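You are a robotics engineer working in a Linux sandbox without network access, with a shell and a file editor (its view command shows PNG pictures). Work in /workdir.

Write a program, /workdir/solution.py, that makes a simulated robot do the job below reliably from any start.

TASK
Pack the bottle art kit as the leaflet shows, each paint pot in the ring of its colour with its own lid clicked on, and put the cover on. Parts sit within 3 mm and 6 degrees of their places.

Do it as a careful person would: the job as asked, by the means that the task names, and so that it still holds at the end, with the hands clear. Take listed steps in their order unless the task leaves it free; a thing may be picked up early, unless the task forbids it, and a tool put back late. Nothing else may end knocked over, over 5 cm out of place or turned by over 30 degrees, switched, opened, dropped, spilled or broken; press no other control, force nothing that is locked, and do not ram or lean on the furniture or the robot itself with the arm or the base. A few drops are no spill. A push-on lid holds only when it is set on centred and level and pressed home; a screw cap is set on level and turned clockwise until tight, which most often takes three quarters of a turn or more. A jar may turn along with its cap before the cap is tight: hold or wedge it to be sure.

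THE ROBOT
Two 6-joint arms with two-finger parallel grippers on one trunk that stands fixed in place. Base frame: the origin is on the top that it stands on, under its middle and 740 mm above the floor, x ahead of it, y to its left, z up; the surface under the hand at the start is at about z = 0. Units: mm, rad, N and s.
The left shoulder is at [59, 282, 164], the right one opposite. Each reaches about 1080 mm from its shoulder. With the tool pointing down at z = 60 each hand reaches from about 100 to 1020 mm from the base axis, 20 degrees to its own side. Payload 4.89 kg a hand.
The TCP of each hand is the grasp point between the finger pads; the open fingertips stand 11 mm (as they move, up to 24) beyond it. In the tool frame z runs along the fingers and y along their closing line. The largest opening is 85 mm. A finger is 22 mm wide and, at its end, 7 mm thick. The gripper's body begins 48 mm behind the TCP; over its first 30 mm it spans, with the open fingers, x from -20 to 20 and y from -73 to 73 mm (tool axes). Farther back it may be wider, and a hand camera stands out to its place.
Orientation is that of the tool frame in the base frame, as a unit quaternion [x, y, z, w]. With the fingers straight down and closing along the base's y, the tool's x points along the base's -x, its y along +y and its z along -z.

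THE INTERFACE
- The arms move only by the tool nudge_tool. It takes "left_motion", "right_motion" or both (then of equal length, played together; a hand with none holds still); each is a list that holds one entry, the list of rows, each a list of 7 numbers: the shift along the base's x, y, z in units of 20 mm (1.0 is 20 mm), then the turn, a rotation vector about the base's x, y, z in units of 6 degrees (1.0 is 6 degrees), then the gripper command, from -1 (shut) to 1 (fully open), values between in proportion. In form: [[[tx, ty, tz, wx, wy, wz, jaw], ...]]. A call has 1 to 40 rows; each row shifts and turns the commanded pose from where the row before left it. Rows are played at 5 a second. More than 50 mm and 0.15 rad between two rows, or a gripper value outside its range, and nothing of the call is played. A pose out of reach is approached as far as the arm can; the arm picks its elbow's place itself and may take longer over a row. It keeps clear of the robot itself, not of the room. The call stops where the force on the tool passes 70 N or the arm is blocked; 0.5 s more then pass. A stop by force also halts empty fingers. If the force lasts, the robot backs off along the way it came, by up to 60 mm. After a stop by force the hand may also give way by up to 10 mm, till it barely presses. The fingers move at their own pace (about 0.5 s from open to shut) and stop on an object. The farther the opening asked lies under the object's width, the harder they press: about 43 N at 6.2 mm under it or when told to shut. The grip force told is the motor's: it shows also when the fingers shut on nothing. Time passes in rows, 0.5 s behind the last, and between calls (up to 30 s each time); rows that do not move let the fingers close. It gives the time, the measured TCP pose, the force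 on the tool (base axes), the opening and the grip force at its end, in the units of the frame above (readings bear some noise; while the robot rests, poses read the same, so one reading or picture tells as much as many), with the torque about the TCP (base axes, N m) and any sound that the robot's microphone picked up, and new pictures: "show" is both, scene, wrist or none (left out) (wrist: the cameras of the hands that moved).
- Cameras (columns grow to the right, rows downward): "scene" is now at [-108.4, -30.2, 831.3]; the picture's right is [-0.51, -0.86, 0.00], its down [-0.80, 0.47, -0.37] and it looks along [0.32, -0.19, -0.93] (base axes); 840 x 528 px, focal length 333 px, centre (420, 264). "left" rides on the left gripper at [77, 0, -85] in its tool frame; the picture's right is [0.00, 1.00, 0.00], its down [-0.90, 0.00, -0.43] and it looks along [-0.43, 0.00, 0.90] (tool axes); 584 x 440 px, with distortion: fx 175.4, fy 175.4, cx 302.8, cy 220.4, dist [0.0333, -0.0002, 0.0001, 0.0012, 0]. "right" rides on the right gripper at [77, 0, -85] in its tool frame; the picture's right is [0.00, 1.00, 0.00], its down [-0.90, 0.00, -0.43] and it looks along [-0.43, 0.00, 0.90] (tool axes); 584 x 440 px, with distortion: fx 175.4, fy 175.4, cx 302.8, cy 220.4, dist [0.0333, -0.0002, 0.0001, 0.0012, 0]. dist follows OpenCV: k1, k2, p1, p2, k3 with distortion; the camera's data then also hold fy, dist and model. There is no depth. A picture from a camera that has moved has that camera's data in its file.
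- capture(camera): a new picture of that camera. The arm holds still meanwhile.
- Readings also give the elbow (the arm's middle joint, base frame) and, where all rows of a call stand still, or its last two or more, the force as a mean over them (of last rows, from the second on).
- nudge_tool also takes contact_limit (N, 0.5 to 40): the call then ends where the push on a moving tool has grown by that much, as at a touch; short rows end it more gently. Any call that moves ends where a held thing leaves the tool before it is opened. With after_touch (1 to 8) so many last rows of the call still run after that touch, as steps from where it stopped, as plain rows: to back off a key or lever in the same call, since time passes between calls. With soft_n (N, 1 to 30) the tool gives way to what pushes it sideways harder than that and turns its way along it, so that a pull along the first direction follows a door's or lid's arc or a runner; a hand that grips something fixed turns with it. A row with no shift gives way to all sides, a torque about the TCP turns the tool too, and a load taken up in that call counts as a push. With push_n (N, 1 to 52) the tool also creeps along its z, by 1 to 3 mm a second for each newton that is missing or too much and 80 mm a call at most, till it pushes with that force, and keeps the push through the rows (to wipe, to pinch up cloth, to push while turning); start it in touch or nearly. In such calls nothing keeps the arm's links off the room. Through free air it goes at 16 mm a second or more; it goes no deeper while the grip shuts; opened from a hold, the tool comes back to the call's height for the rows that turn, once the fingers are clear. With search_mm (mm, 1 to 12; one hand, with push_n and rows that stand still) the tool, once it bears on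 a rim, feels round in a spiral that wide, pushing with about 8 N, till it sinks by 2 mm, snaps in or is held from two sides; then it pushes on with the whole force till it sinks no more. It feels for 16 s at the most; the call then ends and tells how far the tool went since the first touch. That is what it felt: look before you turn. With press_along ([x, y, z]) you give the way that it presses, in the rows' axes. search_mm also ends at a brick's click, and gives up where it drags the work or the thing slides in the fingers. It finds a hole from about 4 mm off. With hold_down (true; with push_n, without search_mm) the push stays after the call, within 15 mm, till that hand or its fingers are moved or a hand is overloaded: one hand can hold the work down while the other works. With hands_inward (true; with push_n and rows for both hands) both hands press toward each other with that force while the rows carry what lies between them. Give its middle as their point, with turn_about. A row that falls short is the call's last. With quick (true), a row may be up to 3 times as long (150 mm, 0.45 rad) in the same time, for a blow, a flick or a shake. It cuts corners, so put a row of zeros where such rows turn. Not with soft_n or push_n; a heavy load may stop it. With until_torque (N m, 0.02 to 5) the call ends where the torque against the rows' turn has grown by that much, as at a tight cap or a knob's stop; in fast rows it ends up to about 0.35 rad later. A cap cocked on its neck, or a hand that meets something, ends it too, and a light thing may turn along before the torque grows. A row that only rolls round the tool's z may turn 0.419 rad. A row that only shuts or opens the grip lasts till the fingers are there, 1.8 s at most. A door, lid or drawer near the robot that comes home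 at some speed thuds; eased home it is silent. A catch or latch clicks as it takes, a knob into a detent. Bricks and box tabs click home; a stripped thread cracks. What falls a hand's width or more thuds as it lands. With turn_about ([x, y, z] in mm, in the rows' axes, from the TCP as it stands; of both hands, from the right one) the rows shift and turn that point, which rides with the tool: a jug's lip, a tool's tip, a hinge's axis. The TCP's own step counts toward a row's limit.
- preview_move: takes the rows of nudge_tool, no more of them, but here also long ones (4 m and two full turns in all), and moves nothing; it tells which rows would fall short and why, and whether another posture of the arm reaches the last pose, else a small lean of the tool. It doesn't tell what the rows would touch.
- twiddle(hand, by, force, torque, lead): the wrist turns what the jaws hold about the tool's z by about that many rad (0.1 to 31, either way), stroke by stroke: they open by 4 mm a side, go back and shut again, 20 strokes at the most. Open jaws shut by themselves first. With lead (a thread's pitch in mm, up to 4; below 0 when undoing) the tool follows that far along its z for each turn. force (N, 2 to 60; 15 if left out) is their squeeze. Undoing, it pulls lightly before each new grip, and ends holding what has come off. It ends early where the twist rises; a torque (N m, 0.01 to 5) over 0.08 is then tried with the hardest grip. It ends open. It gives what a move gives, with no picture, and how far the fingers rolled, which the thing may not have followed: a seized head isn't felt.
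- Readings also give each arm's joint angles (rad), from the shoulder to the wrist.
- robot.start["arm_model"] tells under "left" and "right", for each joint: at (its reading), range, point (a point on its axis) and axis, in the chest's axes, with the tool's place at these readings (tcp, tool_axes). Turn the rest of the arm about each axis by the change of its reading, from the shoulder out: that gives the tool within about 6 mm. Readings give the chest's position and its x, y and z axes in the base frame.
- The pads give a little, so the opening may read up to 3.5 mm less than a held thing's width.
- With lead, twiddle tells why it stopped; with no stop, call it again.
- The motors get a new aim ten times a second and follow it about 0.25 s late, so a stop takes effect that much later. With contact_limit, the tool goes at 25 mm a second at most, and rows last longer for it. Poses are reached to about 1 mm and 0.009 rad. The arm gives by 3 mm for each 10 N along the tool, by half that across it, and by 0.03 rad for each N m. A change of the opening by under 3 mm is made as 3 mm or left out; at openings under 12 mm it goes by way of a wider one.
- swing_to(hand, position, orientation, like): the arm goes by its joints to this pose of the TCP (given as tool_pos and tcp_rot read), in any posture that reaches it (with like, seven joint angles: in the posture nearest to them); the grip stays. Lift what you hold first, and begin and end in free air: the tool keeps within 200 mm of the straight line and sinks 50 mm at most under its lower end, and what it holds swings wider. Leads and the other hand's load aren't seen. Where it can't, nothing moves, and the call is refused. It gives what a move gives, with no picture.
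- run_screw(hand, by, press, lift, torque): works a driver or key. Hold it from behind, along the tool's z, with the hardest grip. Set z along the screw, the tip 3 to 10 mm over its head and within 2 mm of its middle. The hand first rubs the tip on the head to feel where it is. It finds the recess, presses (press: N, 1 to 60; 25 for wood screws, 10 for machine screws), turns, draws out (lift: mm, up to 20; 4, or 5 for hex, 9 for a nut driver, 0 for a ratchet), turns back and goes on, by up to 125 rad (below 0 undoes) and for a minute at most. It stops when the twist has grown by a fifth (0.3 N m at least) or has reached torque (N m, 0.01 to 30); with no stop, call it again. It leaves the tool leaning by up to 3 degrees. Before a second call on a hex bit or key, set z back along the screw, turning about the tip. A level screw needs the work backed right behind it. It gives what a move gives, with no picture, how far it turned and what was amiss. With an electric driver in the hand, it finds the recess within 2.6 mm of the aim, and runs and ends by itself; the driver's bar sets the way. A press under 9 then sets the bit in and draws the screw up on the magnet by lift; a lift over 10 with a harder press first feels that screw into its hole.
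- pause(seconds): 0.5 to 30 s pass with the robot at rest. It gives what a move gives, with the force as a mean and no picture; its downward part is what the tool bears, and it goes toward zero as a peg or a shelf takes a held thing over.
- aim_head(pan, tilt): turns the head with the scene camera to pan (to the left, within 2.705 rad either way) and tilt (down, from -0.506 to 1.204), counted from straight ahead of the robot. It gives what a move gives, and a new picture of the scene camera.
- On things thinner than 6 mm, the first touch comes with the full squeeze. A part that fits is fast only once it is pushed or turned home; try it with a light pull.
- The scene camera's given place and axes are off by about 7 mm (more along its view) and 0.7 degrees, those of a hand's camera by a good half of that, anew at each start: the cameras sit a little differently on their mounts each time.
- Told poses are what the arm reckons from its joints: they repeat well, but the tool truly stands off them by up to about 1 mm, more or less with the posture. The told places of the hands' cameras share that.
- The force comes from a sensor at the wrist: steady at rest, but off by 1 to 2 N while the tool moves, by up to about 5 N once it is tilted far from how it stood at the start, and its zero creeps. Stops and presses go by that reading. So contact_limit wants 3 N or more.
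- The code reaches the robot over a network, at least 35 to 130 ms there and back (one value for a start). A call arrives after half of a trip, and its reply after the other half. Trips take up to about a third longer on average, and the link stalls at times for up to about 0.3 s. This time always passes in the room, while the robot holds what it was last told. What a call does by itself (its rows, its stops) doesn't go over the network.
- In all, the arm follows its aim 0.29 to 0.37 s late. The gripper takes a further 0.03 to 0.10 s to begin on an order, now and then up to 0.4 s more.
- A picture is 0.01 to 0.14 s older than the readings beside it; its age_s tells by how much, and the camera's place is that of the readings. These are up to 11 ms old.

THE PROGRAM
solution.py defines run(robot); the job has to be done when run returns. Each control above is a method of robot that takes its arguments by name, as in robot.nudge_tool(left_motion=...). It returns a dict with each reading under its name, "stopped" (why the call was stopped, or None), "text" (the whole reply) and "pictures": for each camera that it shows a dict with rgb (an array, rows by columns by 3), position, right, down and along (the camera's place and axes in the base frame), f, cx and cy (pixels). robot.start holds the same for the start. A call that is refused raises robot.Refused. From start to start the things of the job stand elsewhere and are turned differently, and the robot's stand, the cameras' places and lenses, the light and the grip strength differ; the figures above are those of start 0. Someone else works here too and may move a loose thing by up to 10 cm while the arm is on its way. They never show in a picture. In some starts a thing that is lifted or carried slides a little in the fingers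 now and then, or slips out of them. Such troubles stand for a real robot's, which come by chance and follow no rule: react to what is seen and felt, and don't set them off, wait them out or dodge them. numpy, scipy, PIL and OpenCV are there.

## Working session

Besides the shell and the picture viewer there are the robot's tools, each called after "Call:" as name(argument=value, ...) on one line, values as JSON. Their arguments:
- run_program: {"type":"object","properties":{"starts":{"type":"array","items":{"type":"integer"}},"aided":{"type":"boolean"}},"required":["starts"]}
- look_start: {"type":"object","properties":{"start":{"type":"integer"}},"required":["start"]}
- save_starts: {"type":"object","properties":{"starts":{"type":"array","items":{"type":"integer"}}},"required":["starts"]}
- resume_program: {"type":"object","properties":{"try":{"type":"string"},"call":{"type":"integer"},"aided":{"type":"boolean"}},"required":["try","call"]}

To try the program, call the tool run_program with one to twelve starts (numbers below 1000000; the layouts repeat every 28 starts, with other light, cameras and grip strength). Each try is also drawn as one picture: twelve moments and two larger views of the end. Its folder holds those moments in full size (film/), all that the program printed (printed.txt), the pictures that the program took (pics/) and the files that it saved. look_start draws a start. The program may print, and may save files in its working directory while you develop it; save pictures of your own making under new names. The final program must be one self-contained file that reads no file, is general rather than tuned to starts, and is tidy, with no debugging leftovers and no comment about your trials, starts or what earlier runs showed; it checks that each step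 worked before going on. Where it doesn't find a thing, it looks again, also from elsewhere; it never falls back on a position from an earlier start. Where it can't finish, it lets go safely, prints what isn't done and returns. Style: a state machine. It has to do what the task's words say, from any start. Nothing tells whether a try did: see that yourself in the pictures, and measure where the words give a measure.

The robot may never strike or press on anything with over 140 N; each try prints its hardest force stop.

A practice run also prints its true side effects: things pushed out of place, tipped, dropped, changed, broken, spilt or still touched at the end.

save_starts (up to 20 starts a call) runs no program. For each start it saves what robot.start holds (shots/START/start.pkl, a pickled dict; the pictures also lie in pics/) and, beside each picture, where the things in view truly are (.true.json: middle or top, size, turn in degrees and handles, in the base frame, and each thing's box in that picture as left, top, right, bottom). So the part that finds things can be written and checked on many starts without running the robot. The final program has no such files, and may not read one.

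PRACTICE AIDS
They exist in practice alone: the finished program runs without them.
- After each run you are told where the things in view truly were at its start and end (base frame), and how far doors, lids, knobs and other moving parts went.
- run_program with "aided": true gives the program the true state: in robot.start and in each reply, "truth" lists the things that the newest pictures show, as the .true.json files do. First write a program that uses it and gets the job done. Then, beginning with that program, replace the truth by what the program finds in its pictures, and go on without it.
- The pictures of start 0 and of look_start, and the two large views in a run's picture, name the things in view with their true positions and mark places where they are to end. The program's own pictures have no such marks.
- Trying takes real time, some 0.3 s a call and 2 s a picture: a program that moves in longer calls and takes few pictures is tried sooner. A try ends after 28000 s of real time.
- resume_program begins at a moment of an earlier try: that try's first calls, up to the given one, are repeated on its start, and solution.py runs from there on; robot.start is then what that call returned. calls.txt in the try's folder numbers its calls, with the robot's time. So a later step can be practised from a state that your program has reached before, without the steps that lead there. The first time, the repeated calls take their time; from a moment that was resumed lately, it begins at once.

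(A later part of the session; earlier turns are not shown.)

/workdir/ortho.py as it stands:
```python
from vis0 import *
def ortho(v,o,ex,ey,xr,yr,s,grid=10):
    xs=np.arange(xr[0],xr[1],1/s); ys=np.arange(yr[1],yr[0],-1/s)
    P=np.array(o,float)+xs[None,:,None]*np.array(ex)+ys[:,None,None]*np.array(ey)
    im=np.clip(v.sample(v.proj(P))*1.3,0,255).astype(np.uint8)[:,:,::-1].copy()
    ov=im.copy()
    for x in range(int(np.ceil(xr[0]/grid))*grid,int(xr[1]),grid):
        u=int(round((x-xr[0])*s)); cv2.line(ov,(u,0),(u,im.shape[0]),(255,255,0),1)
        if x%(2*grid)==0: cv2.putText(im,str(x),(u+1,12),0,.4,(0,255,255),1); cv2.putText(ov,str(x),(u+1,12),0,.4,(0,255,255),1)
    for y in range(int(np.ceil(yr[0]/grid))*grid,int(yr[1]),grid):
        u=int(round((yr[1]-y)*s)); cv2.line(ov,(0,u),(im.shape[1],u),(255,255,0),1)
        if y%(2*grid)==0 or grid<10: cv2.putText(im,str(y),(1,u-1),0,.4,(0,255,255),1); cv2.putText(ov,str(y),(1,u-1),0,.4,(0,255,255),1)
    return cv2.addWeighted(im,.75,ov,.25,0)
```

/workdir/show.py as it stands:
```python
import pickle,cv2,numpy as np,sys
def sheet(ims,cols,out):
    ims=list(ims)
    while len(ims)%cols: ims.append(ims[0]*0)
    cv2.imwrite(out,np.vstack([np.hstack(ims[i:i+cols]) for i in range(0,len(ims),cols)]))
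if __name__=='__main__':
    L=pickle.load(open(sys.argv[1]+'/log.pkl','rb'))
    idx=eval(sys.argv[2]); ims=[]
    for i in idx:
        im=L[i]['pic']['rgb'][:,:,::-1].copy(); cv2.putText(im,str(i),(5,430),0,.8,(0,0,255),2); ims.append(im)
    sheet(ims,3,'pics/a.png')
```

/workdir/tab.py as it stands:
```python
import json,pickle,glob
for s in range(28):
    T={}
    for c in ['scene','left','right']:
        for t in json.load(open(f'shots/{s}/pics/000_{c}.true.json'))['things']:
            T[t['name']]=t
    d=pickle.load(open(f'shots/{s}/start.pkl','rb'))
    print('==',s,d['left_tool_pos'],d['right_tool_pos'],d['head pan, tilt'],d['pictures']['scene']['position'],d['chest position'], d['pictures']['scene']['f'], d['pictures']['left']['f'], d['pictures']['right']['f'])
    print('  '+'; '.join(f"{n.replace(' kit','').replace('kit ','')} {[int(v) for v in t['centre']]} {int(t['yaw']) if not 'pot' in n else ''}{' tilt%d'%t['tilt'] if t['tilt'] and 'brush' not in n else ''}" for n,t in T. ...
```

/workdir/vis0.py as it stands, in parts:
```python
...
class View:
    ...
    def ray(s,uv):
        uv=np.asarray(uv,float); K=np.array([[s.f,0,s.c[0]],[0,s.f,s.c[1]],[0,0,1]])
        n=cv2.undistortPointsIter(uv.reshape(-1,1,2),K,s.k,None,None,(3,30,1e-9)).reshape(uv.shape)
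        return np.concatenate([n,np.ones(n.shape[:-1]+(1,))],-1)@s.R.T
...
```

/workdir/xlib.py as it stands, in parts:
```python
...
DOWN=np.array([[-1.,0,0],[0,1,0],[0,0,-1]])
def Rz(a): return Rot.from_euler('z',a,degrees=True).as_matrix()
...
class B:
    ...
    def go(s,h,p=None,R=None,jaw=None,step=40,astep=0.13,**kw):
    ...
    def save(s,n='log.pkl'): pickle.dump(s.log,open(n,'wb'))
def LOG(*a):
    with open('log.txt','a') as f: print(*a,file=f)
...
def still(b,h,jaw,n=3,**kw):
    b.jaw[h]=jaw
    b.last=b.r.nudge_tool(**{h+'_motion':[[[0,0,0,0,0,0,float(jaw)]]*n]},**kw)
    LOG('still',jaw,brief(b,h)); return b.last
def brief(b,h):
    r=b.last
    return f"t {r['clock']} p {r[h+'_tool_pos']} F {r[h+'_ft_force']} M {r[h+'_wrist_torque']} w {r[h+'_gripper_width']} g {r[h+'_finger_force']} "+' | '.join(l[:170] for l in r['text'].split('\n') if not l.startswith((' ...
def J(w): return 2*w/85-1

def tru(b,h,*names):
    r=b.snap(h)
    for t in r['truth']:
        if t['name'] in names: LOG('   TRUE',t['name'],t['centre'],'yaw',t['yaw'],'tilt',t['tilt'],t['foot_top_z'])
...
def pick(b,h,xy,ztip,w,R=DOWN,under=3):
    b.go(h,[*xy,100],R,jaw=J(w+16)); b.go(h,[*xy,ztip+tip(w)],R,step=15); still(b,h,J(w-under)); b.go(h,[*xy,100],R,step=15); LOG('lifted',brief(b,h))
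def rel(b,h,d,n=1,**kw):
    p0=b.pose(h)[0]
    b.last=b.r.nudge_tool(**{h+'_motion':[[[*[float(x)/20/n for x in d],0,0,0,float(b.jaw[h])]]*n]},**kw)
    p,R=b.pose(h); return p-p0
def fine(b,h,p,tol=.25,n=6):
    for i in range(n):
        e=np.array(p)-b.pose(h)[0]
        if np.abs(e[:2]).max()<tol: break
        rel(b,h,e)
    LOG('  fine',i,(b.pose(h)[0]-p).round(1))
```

```bash
cd /workdir; d=$(ls -d runs/* | tail -1); echo $d; grep -v goal $d/log.txt | grep -v STOP | cut -c1-330 | sed 's/still [-0-9.]* //'; python3 - <<E
from show import *
L=pickle.load(open('$d/log.pkl','rb'))
sheet([cv2.resize(L[i]['pic']['rgb'][130:330,200:400,::-1],None,fx=2.5,fy=2.5,interpolation=cv2.INTER_CUBIC) for i in (0,1,2,4,9,10)],3,'pics/a.png')
E
```

```text
runs/008_start2
step (0, 0, 0) [0.  0.  0.5] [0. 0. 0.]
step (0, 0, 0) [0.  0.  0.5] [0. 0. 0.]
step (0, 0, 0) [0.  0.  0.5] [0. 0. 0.]
step (0.3, 0, 0) [-0.3  0.   0.5] [0. 0. 0.]
step (0.3, 0, 0) [-0.6  0.   0.5] [0. 0. 0.]
step (0.3, 0, 0) [ 0.1 -0.4  0.2] [0. 0. 0.]
step (0.3, 0, 0) [-0.1 -0.4  0.2] [0. 0. 0.]
step (0.3, 0, 0) [-0.4 -0.4  0.2] [0. 0. 0.]
step (-0.3, 0, 0) [-0.1 -0.4  0.2] [0. 0. 0.]
step (-0.3, 0, 0) [ 0.2 -0.4  0.2] [0. 0. 0.]
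step (-0.3, 0, 0) [-0.6 -0.2  0.2] [0. 0. 0.]
step (-0.3, 0, 0) [-0.3 -0.2  0.2] [0. 0. 0.]
step (-0.3, 0, 0) [ 0.  -0.2  0.2] [0. 0. 0.]
step (0, 0.3, 0) [ 0.  -0.5  0.2] [0. 0. 0.]
step (0, 0.3, 0) [ 0.  -0.8  0.2] [0. 0. 0.]
step (0, 0.3, 0) [ 0.1 -0.2  0.1] [0. 0. 0.]
step (0, 0.3, 0) [ 0.1 -0.5  0.2] [0. 0. 0.]
step (0, -0.3, 0) [ 0.1 -0.2  0.2] [0. 0. 0.]
step (0, -0.3, 0) [0.1 0.1 0.2] [0. 0. 0.]
step (0, -0.3, 0) [ 0.  -0.2  0.3] [0. 0. 0.]
step (0, -0.3, 0) [0.  0.1 0.2] [0. 0. 0.]
step (0, 0, -3) [-0.1 -0.1  0.7] [0. 0. 0.]
step (0, 0, -3) [0.1 0.1 0.6] [0. 0. 0.]
step (0, 0, -3) [0.  0.1 0.7] [0. 0. 0.]
step (0, 0, -3) [-0.2 -0.1  0.3] [0. 0. 0.]
step (0, 0, -3) [-0.2  0.   0.1] [0. 0. 0.]
step (0, 0, 3) [-0.1 -0.1  0.8] [0. 0. 0.]
step (0, 0, 3) [-0.2  0.1  0.6] [0. 0. 0.]
step (0, 0, 3) [-0.2 -0.1  0.7] [0. 0. 0.]
step (0, 0, -1) [-0.2  0.   0.7] [0. 0. 0.]
step (0, 0, -1) [-0.3 -0.2  0.9] [0. 0. 0.]
step (0, 0, -1) [-0.3  0.   0.3] [0. 0. 0.]
t 34.7 p [178.9, 57.9, 48.4] F [-0.3, 1.0, 0.3] M [-0.12, 0.0, 0.0] w 28.1 g 26.6 
lifted t 36.1 p [178.9, 57.5, 99.5] F [-0.2, 0.1, -1.1] M [-0.04, -0.02, -0.03] w 28.1 g 26.6 
   TRUE yellow kit pot [179.0, 57.0, 75.0] yaw -113.0 tilt 1 [60.0, 90.0]
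  fine 2 [0.2 0.  0.4]
   TRUE yellow kit pot [314.0, -80.0, 48.0] yaw -113.0 tilt 1 [33.0, 63.0]
pot t 43.0 p [313.2, -80.1, 57.5] F [0.1, 0.4, 0.6] M [-0.06, -0.01, 0.01] w 28.1 g 26.1 
   TRUE yellow kit pot [313.0, -80.0, 33.0] yaw -113.0 tilt 0 [18.0, 48.0]
t 44.5 p [313.2, -80.1, 57.4] F [0.1, 0.6, 0.1] M [-0.08, 0.0, 0.01] w 38.3 g 0.1 
   TRUE kit case [262.0, -128.0, 26.0] yaw -90.0 tilt 0 [9.0, 43.0]
   TRUE yellow kit pot [313.0, -80.0, 33.0] yaw -113.0 tilt 0 [18.0, 48.0]
t 50.3 p [441.0, -83.8, 34.4] F [-0.6, 0.2, 0.9] M [-0.04, -0.09, 0.02] w 31.1 g 30.1 
lifted t 52.0 p [441.0, -84.0, 100.1] F [0.4, 0.4, -0.9] M [-0.05, 0.06, -0.01] w 31.1 g 30.7 
   TRUE yellow kit pot lid [441.0, -84.0, 80.0] yaw -25.0 tilt 0 [75.0, 86.0]
  fine 0 [ 0.1 -0.1  0.4]
lid 4 0 t 54.7 p [317.6, -80.0, 73.3] F [0.0, 0.4, 0.6] M [-0.04, -0.01, 0.01] w 31.1 g 30.5 
   TRUE yellow kit pot [313.0, -80.0, 33.0] yaw -113.0 tilt 0 [18.0, 48.0]
   TRUE yellow kit pot lid [318.0, -80.0, 53.0] yaw -25.0 tilt 0 [48.0, 59.0]
  fine 5 [ 0.9  0.1 -0.2]
lid 0 3 t 62.6 p [314.0, -77.4, 73.3] F [0.0, 0.2, 0.6] M [-0.04, -0.02, 0.01] w 31.1 g 30.8 
   TRUE yellow kit pot [313.0, -80.0, 33.0] yaw -113.0 tilt 0 [18.0, 48.0]
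   TRUE yellow kit pot lid [314.0, -78.0, 53.0] yaw -25.0 tilt 0 [48.0, 59.0]
  fine 5 [ 0.2 -0.3 -0.2]
lid 0 2 t 70.7 p [313.5, -78.7, 72.3] F [0.2, 0.4, -0.5] M [-0.05, 0.04, -0.01] w 31.1 g 30.3 
   TRUE yellow kit pot [313.0, -79.0, 33.0] yaw -113.0 tilt 0 [18.0, 48.0]
   TRUE yellow kit pot lid [313.0, -79.0, 52.0] yaw -25.0 tilt 0 [47.0, 58.0]
  fine 5 [-0.2  0.4  0. ]
lid 2 0 t 78.7 p [314.6, -79.4, 72.9] F [-0.1, 0.9, -0.6] M [-0.11, -0.01, 0.02] w 31.1 g 30.9 
   TRUE yellow kit pot [313.0, -79.0, 33.0] yaw -113.0 tilt 0 [18.0, 48.0]
   TRUE yellow kit pot lid [315.0, -79.0, 53.0] yaw -25.0 tilt 3 [47.0, 59.0]
  fine 0 [0.2 0.  0.8]
lid 0 0 t 82.4 p [313.6, -79.7, 67.5] F [-0.3, 0.3, 1.2] M [-0.04, -0.05, 0.01] w 31.1 g 30.2 
   TRUE yellow kit pot [313.0, -79.0, 33.0] yaw -113.0 tilt 1 [18.0, 48.0]
   TRUE yellow kit pot lid [314.0, -80.0, 47.0] yaw -25.0 tilt 3 [41.0, 54.0]
t 84.2 p [314.0, -79.5, 67.2] F [-0.2, 0.7, 4.9] M [-0.12, -0.08, 0.0] w 31.1 g 30.8 
t 85.8 p [313.7, -79.5, 66.7] F [0.5, 0.4, 8.5] M [-0.01, -0.04, 0.01] w 31.1 g 30.5 
t 87.4 p [313.9, -79.3, 66.5] F [-0.1, 0.1, 15.9] M [-0.06, -0.01, 0.0] w 31.1 g 30.5 
t 89.1 p [313.9, -79.0, 64.2] F [-0.4, 0.3, 18.0] M [-0.09, 0.0, -0.01] w 31.1 g 31.1 
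t 90.7 p [314.0, -79.0, 58.1] F [0.0, -0.1, 18.3] M [-0.06, 0.02, 0.01] w 30.8 g 30.3 
t 92.3 p [313.9, -79.0, 53.4] F [-2.5, -1.4, 30.5] M [-0.22, 0.13, -0.02] w 30.8 g 29.2 
t 94.0 p [313.9, -78.9, 53.4] F [-3.7, -2.2, 35.7] M [-0.26, 0.18, -0.02] w 30.8 g 28.7 
t 95.6 p [313.9, -78.9, 53.4] F [-4.5, -2.6, 38.7] M [-0.27, 0.15, -0.03] w 30.8 g 29.5 
t 97.3 p [314.0, -78.9, 53.3] F [-6.5, -4.0, 49.6] M [-0.33, 0.23, 0.0] w 30.8 g 28.9 
   TRUE yellow kit pot [314.0, -79.0, 33.0] yaw -112.0 tilt 0 [18.0, 48.0]
   TRUE yellow kit pot lid [314.0, -79.0, 47.0] yaw -20.0 tilt 0 [41.0, 52.0]
   TRUE kit case [262.0, -128.0, 26.0] yaw -90.0 tilt 0 [9.0, 43.0]
   TRUE yellow kit pot [313.0, -80.0, 33.0] yaw -110.0 tilt 0 [18.0, 48.0]
   TRUE yellow kit pot lid [312.0, -81.0, 76.0] yaw -20.0 tilt 0 [70.0, 81.0]
```

View /workdir/pics/a.png

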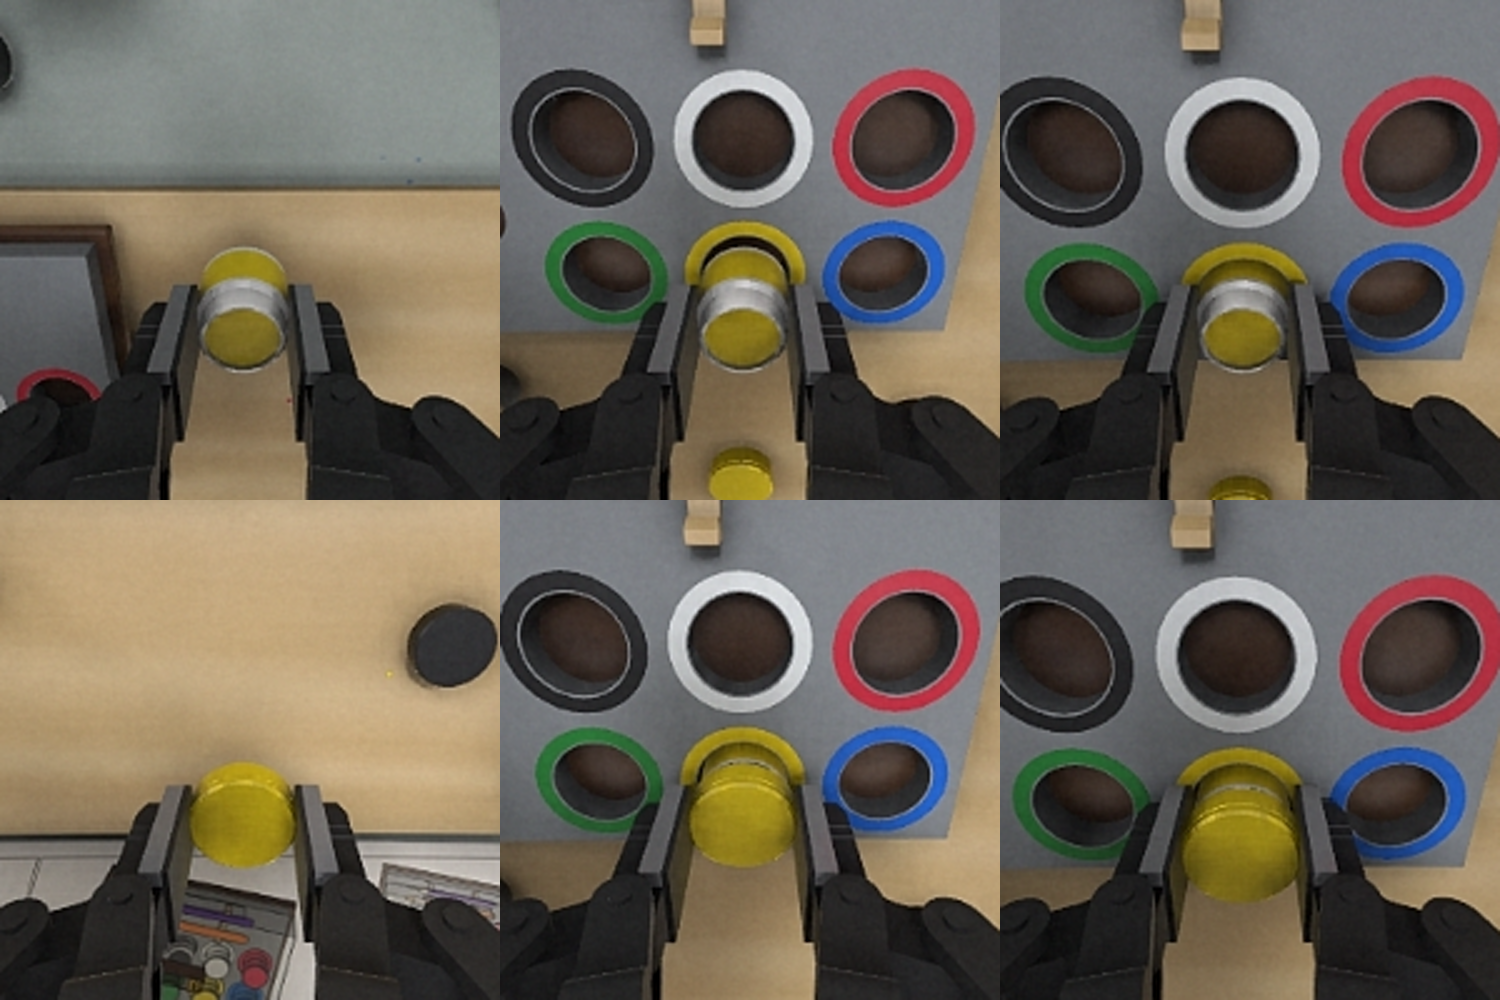

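```bash
cd /workdir; grep -n "82.4\|82.[0-9] \|84.2" runs/008_start2/calls.txt; cat > body.py <<'E'
def run(robot):
    b=B(robot)
    h='right'
    still(b,h,J(40)); rel(b,h,[0,0,25],2); tru(b,h,'yellow kit pot','yellow kit pot lid')
    still(b,h,J(12)); b.go(h,[313,-80,85],DOWN)
    rel(b,h,[0,0,-16],8,contact_limit=4); LOG('touch',brief(b,h))
    for f in (10,15,20,25,30,35,40,45,52):
        still(b,h,b.jaw[h],n=5,push_n=f)
    tru(b,h,'yellow kit pot','yellow kit pot lid')
    b.go(h,[313,-80,110],DOWN); tru(b,h,'yellow kit pot','yellow kit pot lid','kit case')
    # dauber
    pick(b,h,[382,-194],33,14,under=14); tru(b,h,'sponge dauber')
    for dx,dy in ((2,0),(0,2),(0,0)):
        b.go(h,[290+dx,-170+dy,84],DOWN); fine(b,h,[290+dx,-170+dy,82],.4)
        rel(b,h,[0,0,-22],11,contact_limit=4); LOG('dauber',dx,dy,brief(b,h)); tru(b,h,'sponge dauber')
        if (dx,dy)!=(0,0): rel(b,h,[0,0,16])
    still(b,h,J(30)); b.go(h,[290,-170,110],DOWN); tru(b,h,'sponge dauber')
    # bottle: neck points to -x, must point to +x
    R0=Rz(-2)@DOWN
    pick(b,h,[457,68],12,45,R=R0,under=10); tru(b,h,'practice bottle')
    b.go(h,[380,-100,120],Rz(88)@DOWN); b.go(h,[275,-218,100],Rz(180)@DOWN); tru(b,h,'practice bottle')
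    b.go(h,[275,-218,60],Rz(180)@DOWN); fine(b,h,[275,-218,58],.4); tru(b,h,'practice bottle')
    rel(b,h,[0,0,-16],8,contact_limit=4); LOG('bottle',brief(b,h)); tru(b,h,'practice bottle')
    still(b,h,J(52)); rel(b,h,[0,0,50],4); tru(b,h,'practice bottle','kit case')
    # brush
    b.go(h,[300,-300,130],Rz(90)@DOWN); 
    R1=Rz(90)@DOWN
    pick(b,h,[272,-392],19,10,R=R1,under=10); tru(b,h,'purple kit brush')
    b.go(h,[300,-200,100],R1); b.go(h,[202,-127,100],R1); b.go(h,[202,-127,72],R1); fine(b,h,[202,-127,70],.4); tru(b,h,'purple kit brush')
    rel(b,h,[0,0,-16],8,contact_limit=4); LOG('brush',brief(b,h)); tru(b,h,'purple kit brush')
    still(b,h,J(18)); rel(b,h,[0,0,60],4); tru(b,h,'purple kit brush','kit case')
    # cover
    b.go(h,[373,-406,150],Rz(89)@DOWN,jaw=J(34)); b.go(h,[373,-406,90],Rz(89)@DOWN,step=15); still(b,h,-1); b.go(h,[373,-406,160],Rz(89)@DOWN,step=10); still(b,h,-1); tru(b,h,'clear kit cover')
    b.go(h,[262,-128,160],R1,step=20); tru(b,h,'clear kit cover'); b.go(h,[262,-128,120],R1,step=10); fine(b,h,[262,-128,118],.4); tru(b,h,'clear kit cover')
    rel(b,h,[0,0,-30],15,contact_limit=5); LOG('cover',brief(b,h)); tru(b,h,'clear kit cover')
    for f in (5,10,20): still(b,h,-1,n=5,push_n=f)
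    still(b,h,J(30)); rel(b,h,[0,0,60],4); tru(b,h,'clear kit cover','kit case')
    b.save()
E
cat xlib.py body.py > solution.py
```

```text
90:90 82.4 s nudge_tool
91:91 82.5 s capture
92:92 84.2 s nudge_tool
```

Call:
resume_program(try="008_start2", call=90, aided=true)

```text
start 2: the program ran to its end; ended at 199 s after 98 calls; force stops 0; side effects: none; picture: runs/009_start2/film.png
truly, at the start (base frame, mm): kit case middle [262.0, -128.0, 26.0], turned -90.0 degrees; blue kit pot middle [332.0, 113.0, 24.0], turned -46.0 degrees; yellow kit pot middle [179.0, 58.0, 24.0], turned -113.0 degrees; green kit pot middle [285.0, 245.0, 24.0], turned -173.0 degrees; red kit pot middle [194.0, 283.0, 24.0], turned 140.0 degrees; white kit pot middle [83.0, 163.0, 15.0], turned 161.0 degrees; black kit pot middle [114.0, -47.0, 15.0], turned 25.0 degrees; practice bottle middle [449.0, 68.0, 19.0], turned 88.0 degrees; sponge dauber middle [382.0, -194.0, 29.0], turned 163.0 degrees; orange kit brush middle [222.0, -398.0, 24.0], turned -90.0 degrees; purple kit brush middle [272.0, -398.0, 24.0], turned -90.0 degrees; clear kit cover middle [373.0, -406.0, 45.0], turned 89.0 degrees; blue kit pot lid middle [418.0, 267.0, 14.0], turned -135.0 degrees; yellow kit pot lid middle [441.0, -84.0, 14.0], turned -25.0 degrees; green kit pot lid middle [372.0, 176.0, 14.0], turned -20.0 degrees; red kit pot lid middle [496.0, 175.0, 14.0], turned 163.0 degrees
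truly, at the end (base frame, mm): kit case middle [263.0, -127.0, 26.0], turned -90.0 degrees; blue kit pot middle [332.0, 113.0, 24.0], turned -46.0 degrees; yellow kit pot middle [314.0, -79.0, 33.0], turned -113.0 degrees; green kit pot middle [285.0, 245.0, 24.0], turned -173.0 degrees; red kit pot middle [194.0, 283.0, 24.0], turned 140.0 degrees; white kit pot middle [83.0, 163.0, 15.0], turned 161.0 degrees; black kit pot middle [114.0, -47.0, 15.0], turned 25.0 degrees; practice bottle middle [283.0, -218.0, 33.0], turned -89.0 degrees; sponge dauber middle [291.0, -170.0, 38.0], turned 165.0 degrees; orange kit brush middle [222.0, -397.0, 24.0], turned -90.0 degrees; purple kit brush middle [272.0, -397.0, 24.0], turned -90.0 degrees; clear kit cover middle [262.0, -128.0, 54.0], turned 90.0 degrees; blue kit pot lid middle [418.0, 267.0, 14.0], turned -135.0 degrees; yellow kit pot lid middle [314.0, -79.0, 46.0], turned -26.0 degrees; green kit pot lid middle [372.0, 176.0, 14.0], turned -20.0 degrees; red kit pot lid middle [496.0, 175.0, 14.0], turned 163.0 degrees
```

```bash
cd /workdir; d=$(ls -d runs/* | tail -1); echo $d; grep -v goal $d/log.txt | grep -v STOP | cut -c1-330 | sed 's/still [-0-9.]* //'; python3 - <<E
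from show import *
L=pickle.load(open('$d/log.pkl','rb')); print(len(L))
sheet([cv2.resize(L[i]['pic']['rgb'][80:360,130:470,::-1],None,fx=1.25,fy=1.25,interpolation=cv2.INTER_CUBIC) for i in (0,2,3,7,10,12,14,15,17,18,19,20)],4,'pics/a.png')
E
```

```text
runs/009_start2
t 83.9 p [313.6, -79.5, 67.3] F [-0.4, 0.3, 0.3] M [-0.04, -0.05, 0.02] w 40.3 g 0.1 
   TRUE yellow kit pot [313.0, -79.0, 33.0] yaw -113.0 tilt 0 [18.0, 48.0]
   TRUE yellow kit pot lid [313.0, -79.0, 47.0] yaw -26.0 tilt 0 [42.0, 52.0]
t 86.4 p [313.3, -79.7, 92.0] F [-0.5, 0.0, -0.5] M [0.02, -0.07, -0.02] w 12.4 g 0.1 
touch t 89.2 p [312.9, -80.1, 76.5] F [-0.6, 0.2, 1.1] M [-0.03, -0.06, -0.01] w 12.4 g 0.1 
t 90.8 p [313.2, -79.8, 76.1] F [0.2, 0.1, 8.3] M [0.05, -0.06, -0.02] w 12.4 g 0.1 
t 92.4 p [313.7, -79.5, 75.6] F [-0.8, -0.7, 15.4] M [0.04, -0.03, -0.01] w 12.4 g 0.1 
t 94.1 p [314.0, -79.3, 75.3] F [-2.1, -1.7, 20.9] M [0.03, 0.0, 0.0] w 12.4 g 0.9 
t 95.7 p [313.7, -79.5, 74.2] F [-3.2, -2.6, 23.9] M [-0.02, 0.04, 0.01] w 12.8 g 1.2 heard: snap
t 98.0 p [314.0, -79.3, 74.1] F [-3.4, -3.2, 28.9] M [-0.06, 0.12, 0.01] w 10.1 g 7.1 
t 99.6 p [314.3, -79.2, 74.1] F [-4.8, -4.4, 34.4] M [-0.04, 0.18, 0.01] w 10.1 g 7.5 
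t 101.2 p [314.5, -79.2, 74.1] F [-5.5, -4.9, 39.4] M [-0.09, 0.21, 0.0] w 10.1 g 7.5 
t 103.0 p [314.7, -79.0, 74.0] F [-6.9, -5.6, 44.8] M [-0.12, 0.2, 0.01] w 10.1 g 7.0 
t 104.6 p [314.5, -79.0, 73.9] F [-5.4, -4.3, 51.9] M [-0.11, 0.16, 0.0] w 10.1 g 7.3 
   TRUE yellow kit pot [315.0, -79.0, 32.0] yaw -113.0 tilt 0 [17.0, 47.0]
   TRUE yellow kit pot lid [315.0, -78.0, 45.0] yaw -26.0 tilt 0 [40.0, 51.0]
   TRUE kit case [263.0, -127.0, 26.0] yaw -90.0 tilt 0 [9.0, 43.0]
   TRUE yellow kit pot [314.0, -79.0, 33.0] yaw -113.0 tilt 0 [18.0, 48.0]
   TRUE yellow kit pot lid [314.0, -79.0, 46.0] yaw -26.0 tilt 0 [41.0, 51.0]
t 109.7 p [382.8, -193.2, 57.7] F [-0.4, -0.6, 0.2] M [0.09, -0.04, 0.0] w 14.0 g 38.3 
lifted t 110.9 p [382.0, -195.0, 100.2] F [0.1, 0.1, -0.6] M [0.01, 0.02, -0.01] w 14.0 g 38.7 
   TRUE sponge dauber [381.0, -195.0, 72.0] yaw 163.0 tilt 0 [52.0, 92.0]
  fine 0 [-0.2  0.1  1.6]
dauber 2 0 t 115.0 p [291.4, -169.8, 66.4] F [-1.4, 0.3, 0.8] M [-0.05, -0.18, -0.01] w 14.0 g 38.7 
   TRUE sponge dauber [291.0, -170.0, 38.0] yaw 163.0 tilt 0 [18.0, 58.0]
  fine 0 [ 0.1 -0.1  1.7]
dauber 0 2 t 118.5 p [290.7, -168.3, 76.5] F [0.4, -0.8, -0.2] M [0.06, 0.01, -0.01] w 14.0 g 38.5 
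   TRUE sponge dauber [290.0, -168.0, 48.0] yaw 163.0 tilt 0 [28.0, 68.0]
  fine 5 [-0.3 -0.3 -0.5]
dauber 0 0 t 126.5 p [289.9, -170.1, 73.6] F [0.4, 0.1, -0.4] M [0.06, -0.12, 0.01] w 14.0 g 38.6 
   TRUE sponge dauber [290.0, -170.0, 45.0] yaw 163.0 tilt 1 [25.0, 66.0]
t 128.0 p [289.9, -170.1, 73.8] F [-0.3, -0.1, -0.3] M [0.04, -0.03, 0.01] w 30.4 g 0.0 
   TRUE sponge dauber [291.0, -170.0, 38.0] yaw 165.0 tilt 0 [18.0, 58.0]
t 134.4 p [456.6, 67.3, 34.1] F [0.1, -0.3, 0.9] M [0.02, -0.03, 0.03] w 45.2 g 32.8 
lifted t 136.0 p [457.2, 67.8, 99.8] F [-0.1, 0.5, -1.0] M [-0.08, -0.02, -0.01] w 45.2 g 33.1 
   TRUE practice bottle [450.0, 68.0, 84.0] yaw 89.0 tilt 0 [74.0, 94.0]
   TRUE practice bottle [283.0, -218.0, 84.0] yaw -89.0 tilt 1 [74.0, 95.0]
  fine 5 [0.5 0.4 0.2]
   TRUE practice bottle [283.0, -218.0, 43.0] yaw -89.0 tilt 0 [33.0, 53.0]
bottle t 150.5 p [275.7, -217.9, 51.9] F [-0.3, -0.1, 0.7] M [0.06, -0.03, 0.02] w 45.2 g 32.4 
   TRUE practice bottle [283.0, -218.0, 36.0] yaw -89.0 tilt 0 [26.0, 46.0]
t 152.0 p [274.7, -217.6, 51.8] F [-0.6, 0.0, 0.0] M [0.02, -0.1, 0.01] w 52.0 g 0.1 
   TRUE kit case [263.0, -127.0, 26.0] yaw -90.0 tilt 0 [9.0, 43.0]
   TRUE practice bottle [283.0, -218.0, 33.0] yaw -89.0 tilt 0 [23.0, 42.0]
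t 161.1 p [271.9, -391.9, 61.4] F [0.0, 0.6, 0.1] M [-0.06, 0.03, 0.02] w 0.0 g 29.0 
lifted t 162.6 p [272.0, -392.6, 100.9] F [0.2, 0.1, -0.8] M [0.0, 0.02, 0.0] w 0.0 g 30.0 
   TRUE purple kit brush [272.0, -397.0, 24.0] yaw -90.0 tilt 9 [18.0, 30.0]
  fine 1 [-0.3  0.   0.7]
   TRUE purple kit brush [272.0, -397.0, 24.0] yaw -90.0 tilt 9 [18.0, 30.0]
brush t 169.7 p [202.0, -126.6, 54.5] F [-0.4, 0.0, 0.4] M [0.01, -0.07, -0.01] w 0.0 g 29.9 
   TRUE purple kit brush [272.0, -397.0, 24.0] yaw -90.0 tilt 9 [18.0, 30.0]
t 171.2 p [201.9, -126.6, 54.3] F [-0.3, 0.2, 0.1] M [-0.03, -0.05, 0.01] w 18.0 g 0.1 
   TRUE kit case [263.0, -127.0, 26.0] yaw -90.0 tilt 0 [9.0, 43.0]
   TRUE purple kit brush [272.0, -397.0, 24.0] yaw -90.0 tilt 9 [18.0, 30.0]
t 178.2 p [372.4, -405.7, 90.6] F [-1.7, -0.3, 3.9] M [0.39, 0.38, 0.19] w 16.0 g 39.3 
t 181.5 p [373.4, -405.8, 159.8] F [-0.3, 0.1, -2.8] M [-0.02, -0.04, -0.02] w 16.0 g 38.9 
   TRUE clear kit cover [373.0, -406.0, 114.0] yaw 89.0 tilt 0 [77.0, 150.0]
   TRUE clear kit cover [262.0, -128.0, 114.0] yaw 90.0 tilt 0 [77.0, 150.0]
  fine 1 [ 0.4  0.3 -0.3]
   TRUE clear kit cover [263.0, -128.0, 72.0] yaw 90.0 tilt 0 [36.0, 108.0]
cover t 190.7 p [262.7, -128.0, 99.8] F [-0.6, 0.6, -2.0] M [-0.07, -0.07, -0.01] w 16.0 g 39.3 
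   TRUE clear kit cover [263.0, -128.0, 54.0] yaw 90.0 tilt 0 [18.0, 90.0]
t 192.4 p [262.7, -127.9, 99.6] F [-1.0, -0.8, 3.8] M [0.18, 0.06, 0.04] w 16.0 g 38.5 
t 194.0 p [262.7, -127.9, 99.6] F [-1.8, -1.3, 6.5] M [0.15, 0.04, 0.03] w 16.0 g 38.9 
t 195.7 p [262.7, -127.9, 99.6] F [-3.6, -2.5, 15.7] M [0.06, -0.11, 0.09] w 16.0 g 38.8 
t 197.7 p [262.6, -127.9, 99.6] F [-0.5, 0.5, 0.2] M [-0.05, -0.08, 0.0] w 30.4 g 0.0 
   TRUE kit case [263.0, -127.0, 26.0] yaw -90.0 tilt 0 [9.0, 43.0]
   TRUE clear kit cover [262.0, -128.0, 54.0] yaw 90.0 tilt 0 [18.0, 90.0]
22
```

View /workdir/pics/a.png

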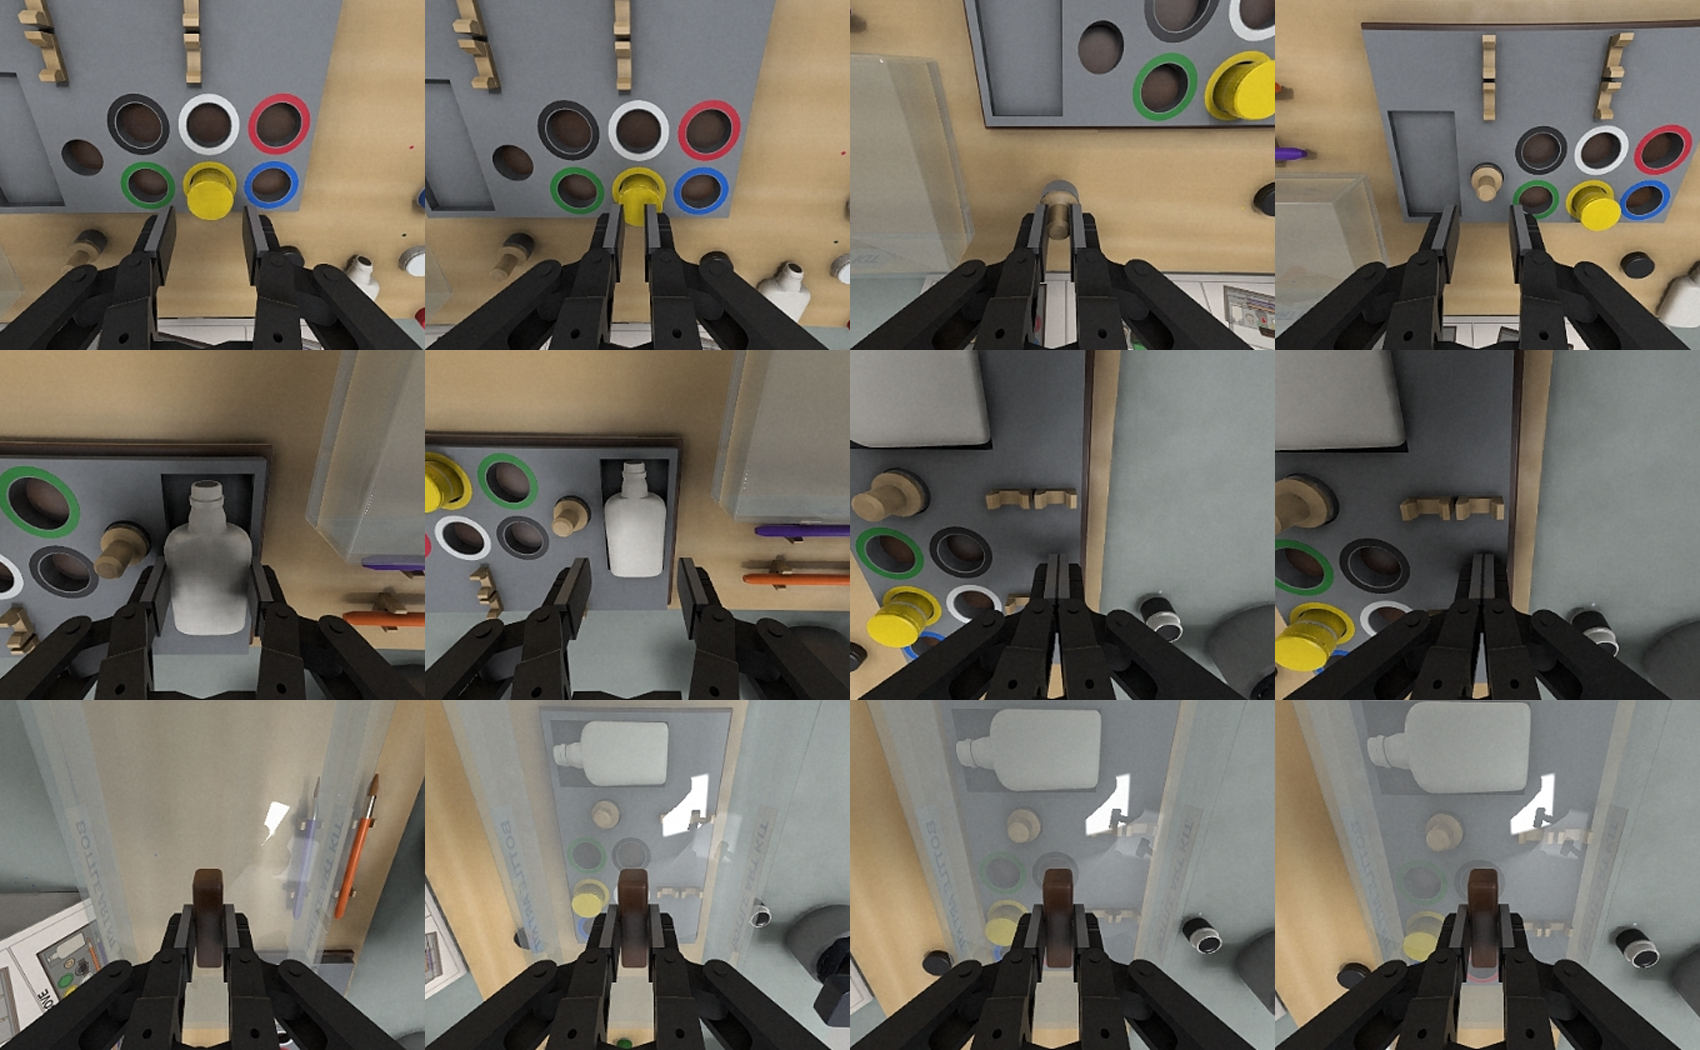

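```bash
cd /workdir; grep -n -B3 -A1 "t 161.1" runs/009_start2/log.txt | cut -c1-260; grep -n "418\." runs/007_start2/log.txt | head -3 | cut -c1-200; python3 - <<'E'
from ortho import *
# shelf: triangulate its front edge (a line along y) from several cameras
import pickle
F=pickle.load(open('fix5.pkl','rb'))
L5=pickle.load(open('runs/005_start2/log.pkl','rb'))
v=View(L5[22]['pic'],F['left'])
for uv in ([1530-1168,1090-880],[1750-1168,1210-880],[1750-1168,1260-880],[1545-1168,1095-880]):
    d=v.ray(np.array(uv,float)); print(v.p.round(),(d[2]/d[0]).round(3))
d=pickle.load(open('shots/8/start.pkl','rb')); v=View(d['pictures']['scene'])
for uv in ([82,22],[82,29],[300,25],[640,3]):
    d=v.ray(np.array(uv,float)); print(v.p.round(),(d[2]/d[0]).round(3),(d[1]/d[0]).round(3))
E
```

```text
61-right goal [ 300. -300.  130.] err [-0.4  0.4 -0.8] [ 0.2 -0.  -0.1] q [-0.063, -0.574, 0.0, 2.536, 1.963, 1.567, -1.63] F [-0.7, 0.9, -0.4] w 52.0 0.1
62-right goal [ 272. -392.  100.] err [-0.1 -0.2  0. ] [ 0.2 -0.1  0. ] q [-0.552, -0.815, 0.0, 2.679, 1.866, 1.567, -2.121] F [0.1, 0.6, -0.5] w 25.9 0.0
63-right goal [ 272.  -392.    43.1] err [ 6.1 -0.3 33.7] [-0.  -2.3  0.2] q [-0.557, -0.778, 0.0, 2.745, 1.998, 1.55, -2.129] F [5.3, 6.5, 38.6] w 28.8 7.1
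64:still -1.0 t 161.1 p [271.9, -391.9, 61.4] F [0.0, 0.6, 0.1] M [-0.06, 0.03, 0.02] w 0.0 g 29.0 
65-right goal [ 272. -392.  100.] err [ 0.  -0.6  0.9] [-0.2  0.  -0.3] q [-0.545, -0.812, 0.0, 2.677, 1.868, 1.573, -2.11] F [0.2, 0.1, -0.8] w 0.0 30.0
60:right goal [418. 267. 100.] err [-22.9 -65.2  -0.2] [-0.3  0.1  0. ] q [0.887, 0.606, 0.0, 1.417, 2.018, 1.573, 0.887] F [-0.5, -0.2, 0.0] w 46.8 0.1
61:right goal [418.  267.   34.2] err [-22.6 -64.8  65.7] [-0.2  0.1 -0.1] q [0.887, 0.606, 0.0, 1.417, 2.019, 1.573, 0.887] F [0.1, -0.9, -0.6] w 46.8 0.2
63:right goal [418. 267. 100.] err [-22.6 -64.7  -0.2] [-0.2  0.1 -0.1] q [0.887, 0.606, 0.0, 1.417, 2.019, 1.573, 0.887] F [-0.1, -0.6, -0.5] w 27.5 0.0
[403.  -4. 303.] 0.595
[403.  -4. 303.] 0.557
[403.  -4. 303.] 0.732
[403.  -4. 303.] 0.543
[-96.  -4. 835.] -0.486 0.837
[-96.  -4. 835.] -0.502 0.852
[-96.  -4. 835.] -0.513 0.269
[-96.  -4. 835.] -0.492 -0.693
```

Call:
save_starts(starts=[30,34,1004])

```text
shots/30: start.pkl, pics/000_scene.true.json, pics/000_right.true.json, pics/000_left.true.json
shots/34: start.pkl, pics/000_scene.true.json, pics/000_right.true.json, pics/000_left.true.json
shots/1004: start.pkl, pics/000_scene.true.json, pics/000_right.true.json, pics/000_left.true.json
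```

```bash
cd /workdir; sed -i 's/for s in range(28)/import sys\nfor s in eval(sys.argv[1])/' tab.py; python3 tab.py "[30,34,1004]" | cut -c1-420
```

```text
== 30 [603.7, 319.1, 255.2] [533.0, -175.5, 274.5] [-0.171, 1.119] [-95.5 -11.2 835.7] [0.1, 0.0, 164.2] 379.1 175.4 175.4
  case [262, -128, 26] -90; blue pot [332, 113, 24] ; yellow pot [179, 58, 24] ; green pot [285, 245, 24] ; red pot [194, 283, 24] ; white pot [83, 163, 15] ; black pot [114, -47, 15] ; practice bottle [449, 68, 19] 88; sponge dauber [382, -194, 29] 163; orange brush [222, -398, 24] -90; purple brush [272, -398, 24] -90; clear cover [373, -406, 45] 89; blue pot lid [418, 267, 14] ; yellow pot lid [441, -84, 14] ; gre
== 34 [572.7, 219.3, 326.2] [512.2, -228.7, 321.5] [-0.201, 1.127] [-96.6 -12.9 835.1] [0.1, 0.0, 164.0] 405.4 175.4 175.4
  case [127, -168, 24] -2 tilt4; blue pot [234, 203, 24] ; yellow pot [187, 144, 24] ; green pot [331, 35, 24] ; red pot [176, 219, 24] ; white pot [170, 324, 24] ; black pot [328, 101, 24] ; practice bottle [341, -46, 19] 66; sponge dauber [440, -167, 29] -150; orange brush [204, -344, 24] -91; purple brush [254, -346, 24] -91; clear cover [370, -369, 45] -83; blue pot lid [442, 218, 14] ; yellow pot lid [499, 231, 
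== 1004 [543.4, 139.8, 287.8] [594.4, -332.4, 348.7] [-0.517, 1.005] [-96.  -36.4 843.5] [0.0, 0.2, 163.8] 412.1 175.4 175.4
  case [262, -178, 26] -90; blue pot [231, 61, 24] ; yellow pot [66, -107, 15] ; green pot [287, 123, 24] ; red pot [123, 37, 15] ; white pot [193, 194, 24] ; black pot [297, 200, 24] ; practice bottle [432, -110, 19] 124; sponge dauber [405, -201, 29] 99; purple brush [273, -447, 24] -90; clear cover [417, -458, 45] -90; blue pot lid [467, 95, 14] ; yellow pot lid [356, 220, 14] ; green pot lid [362, 28, 14] ; red p
```

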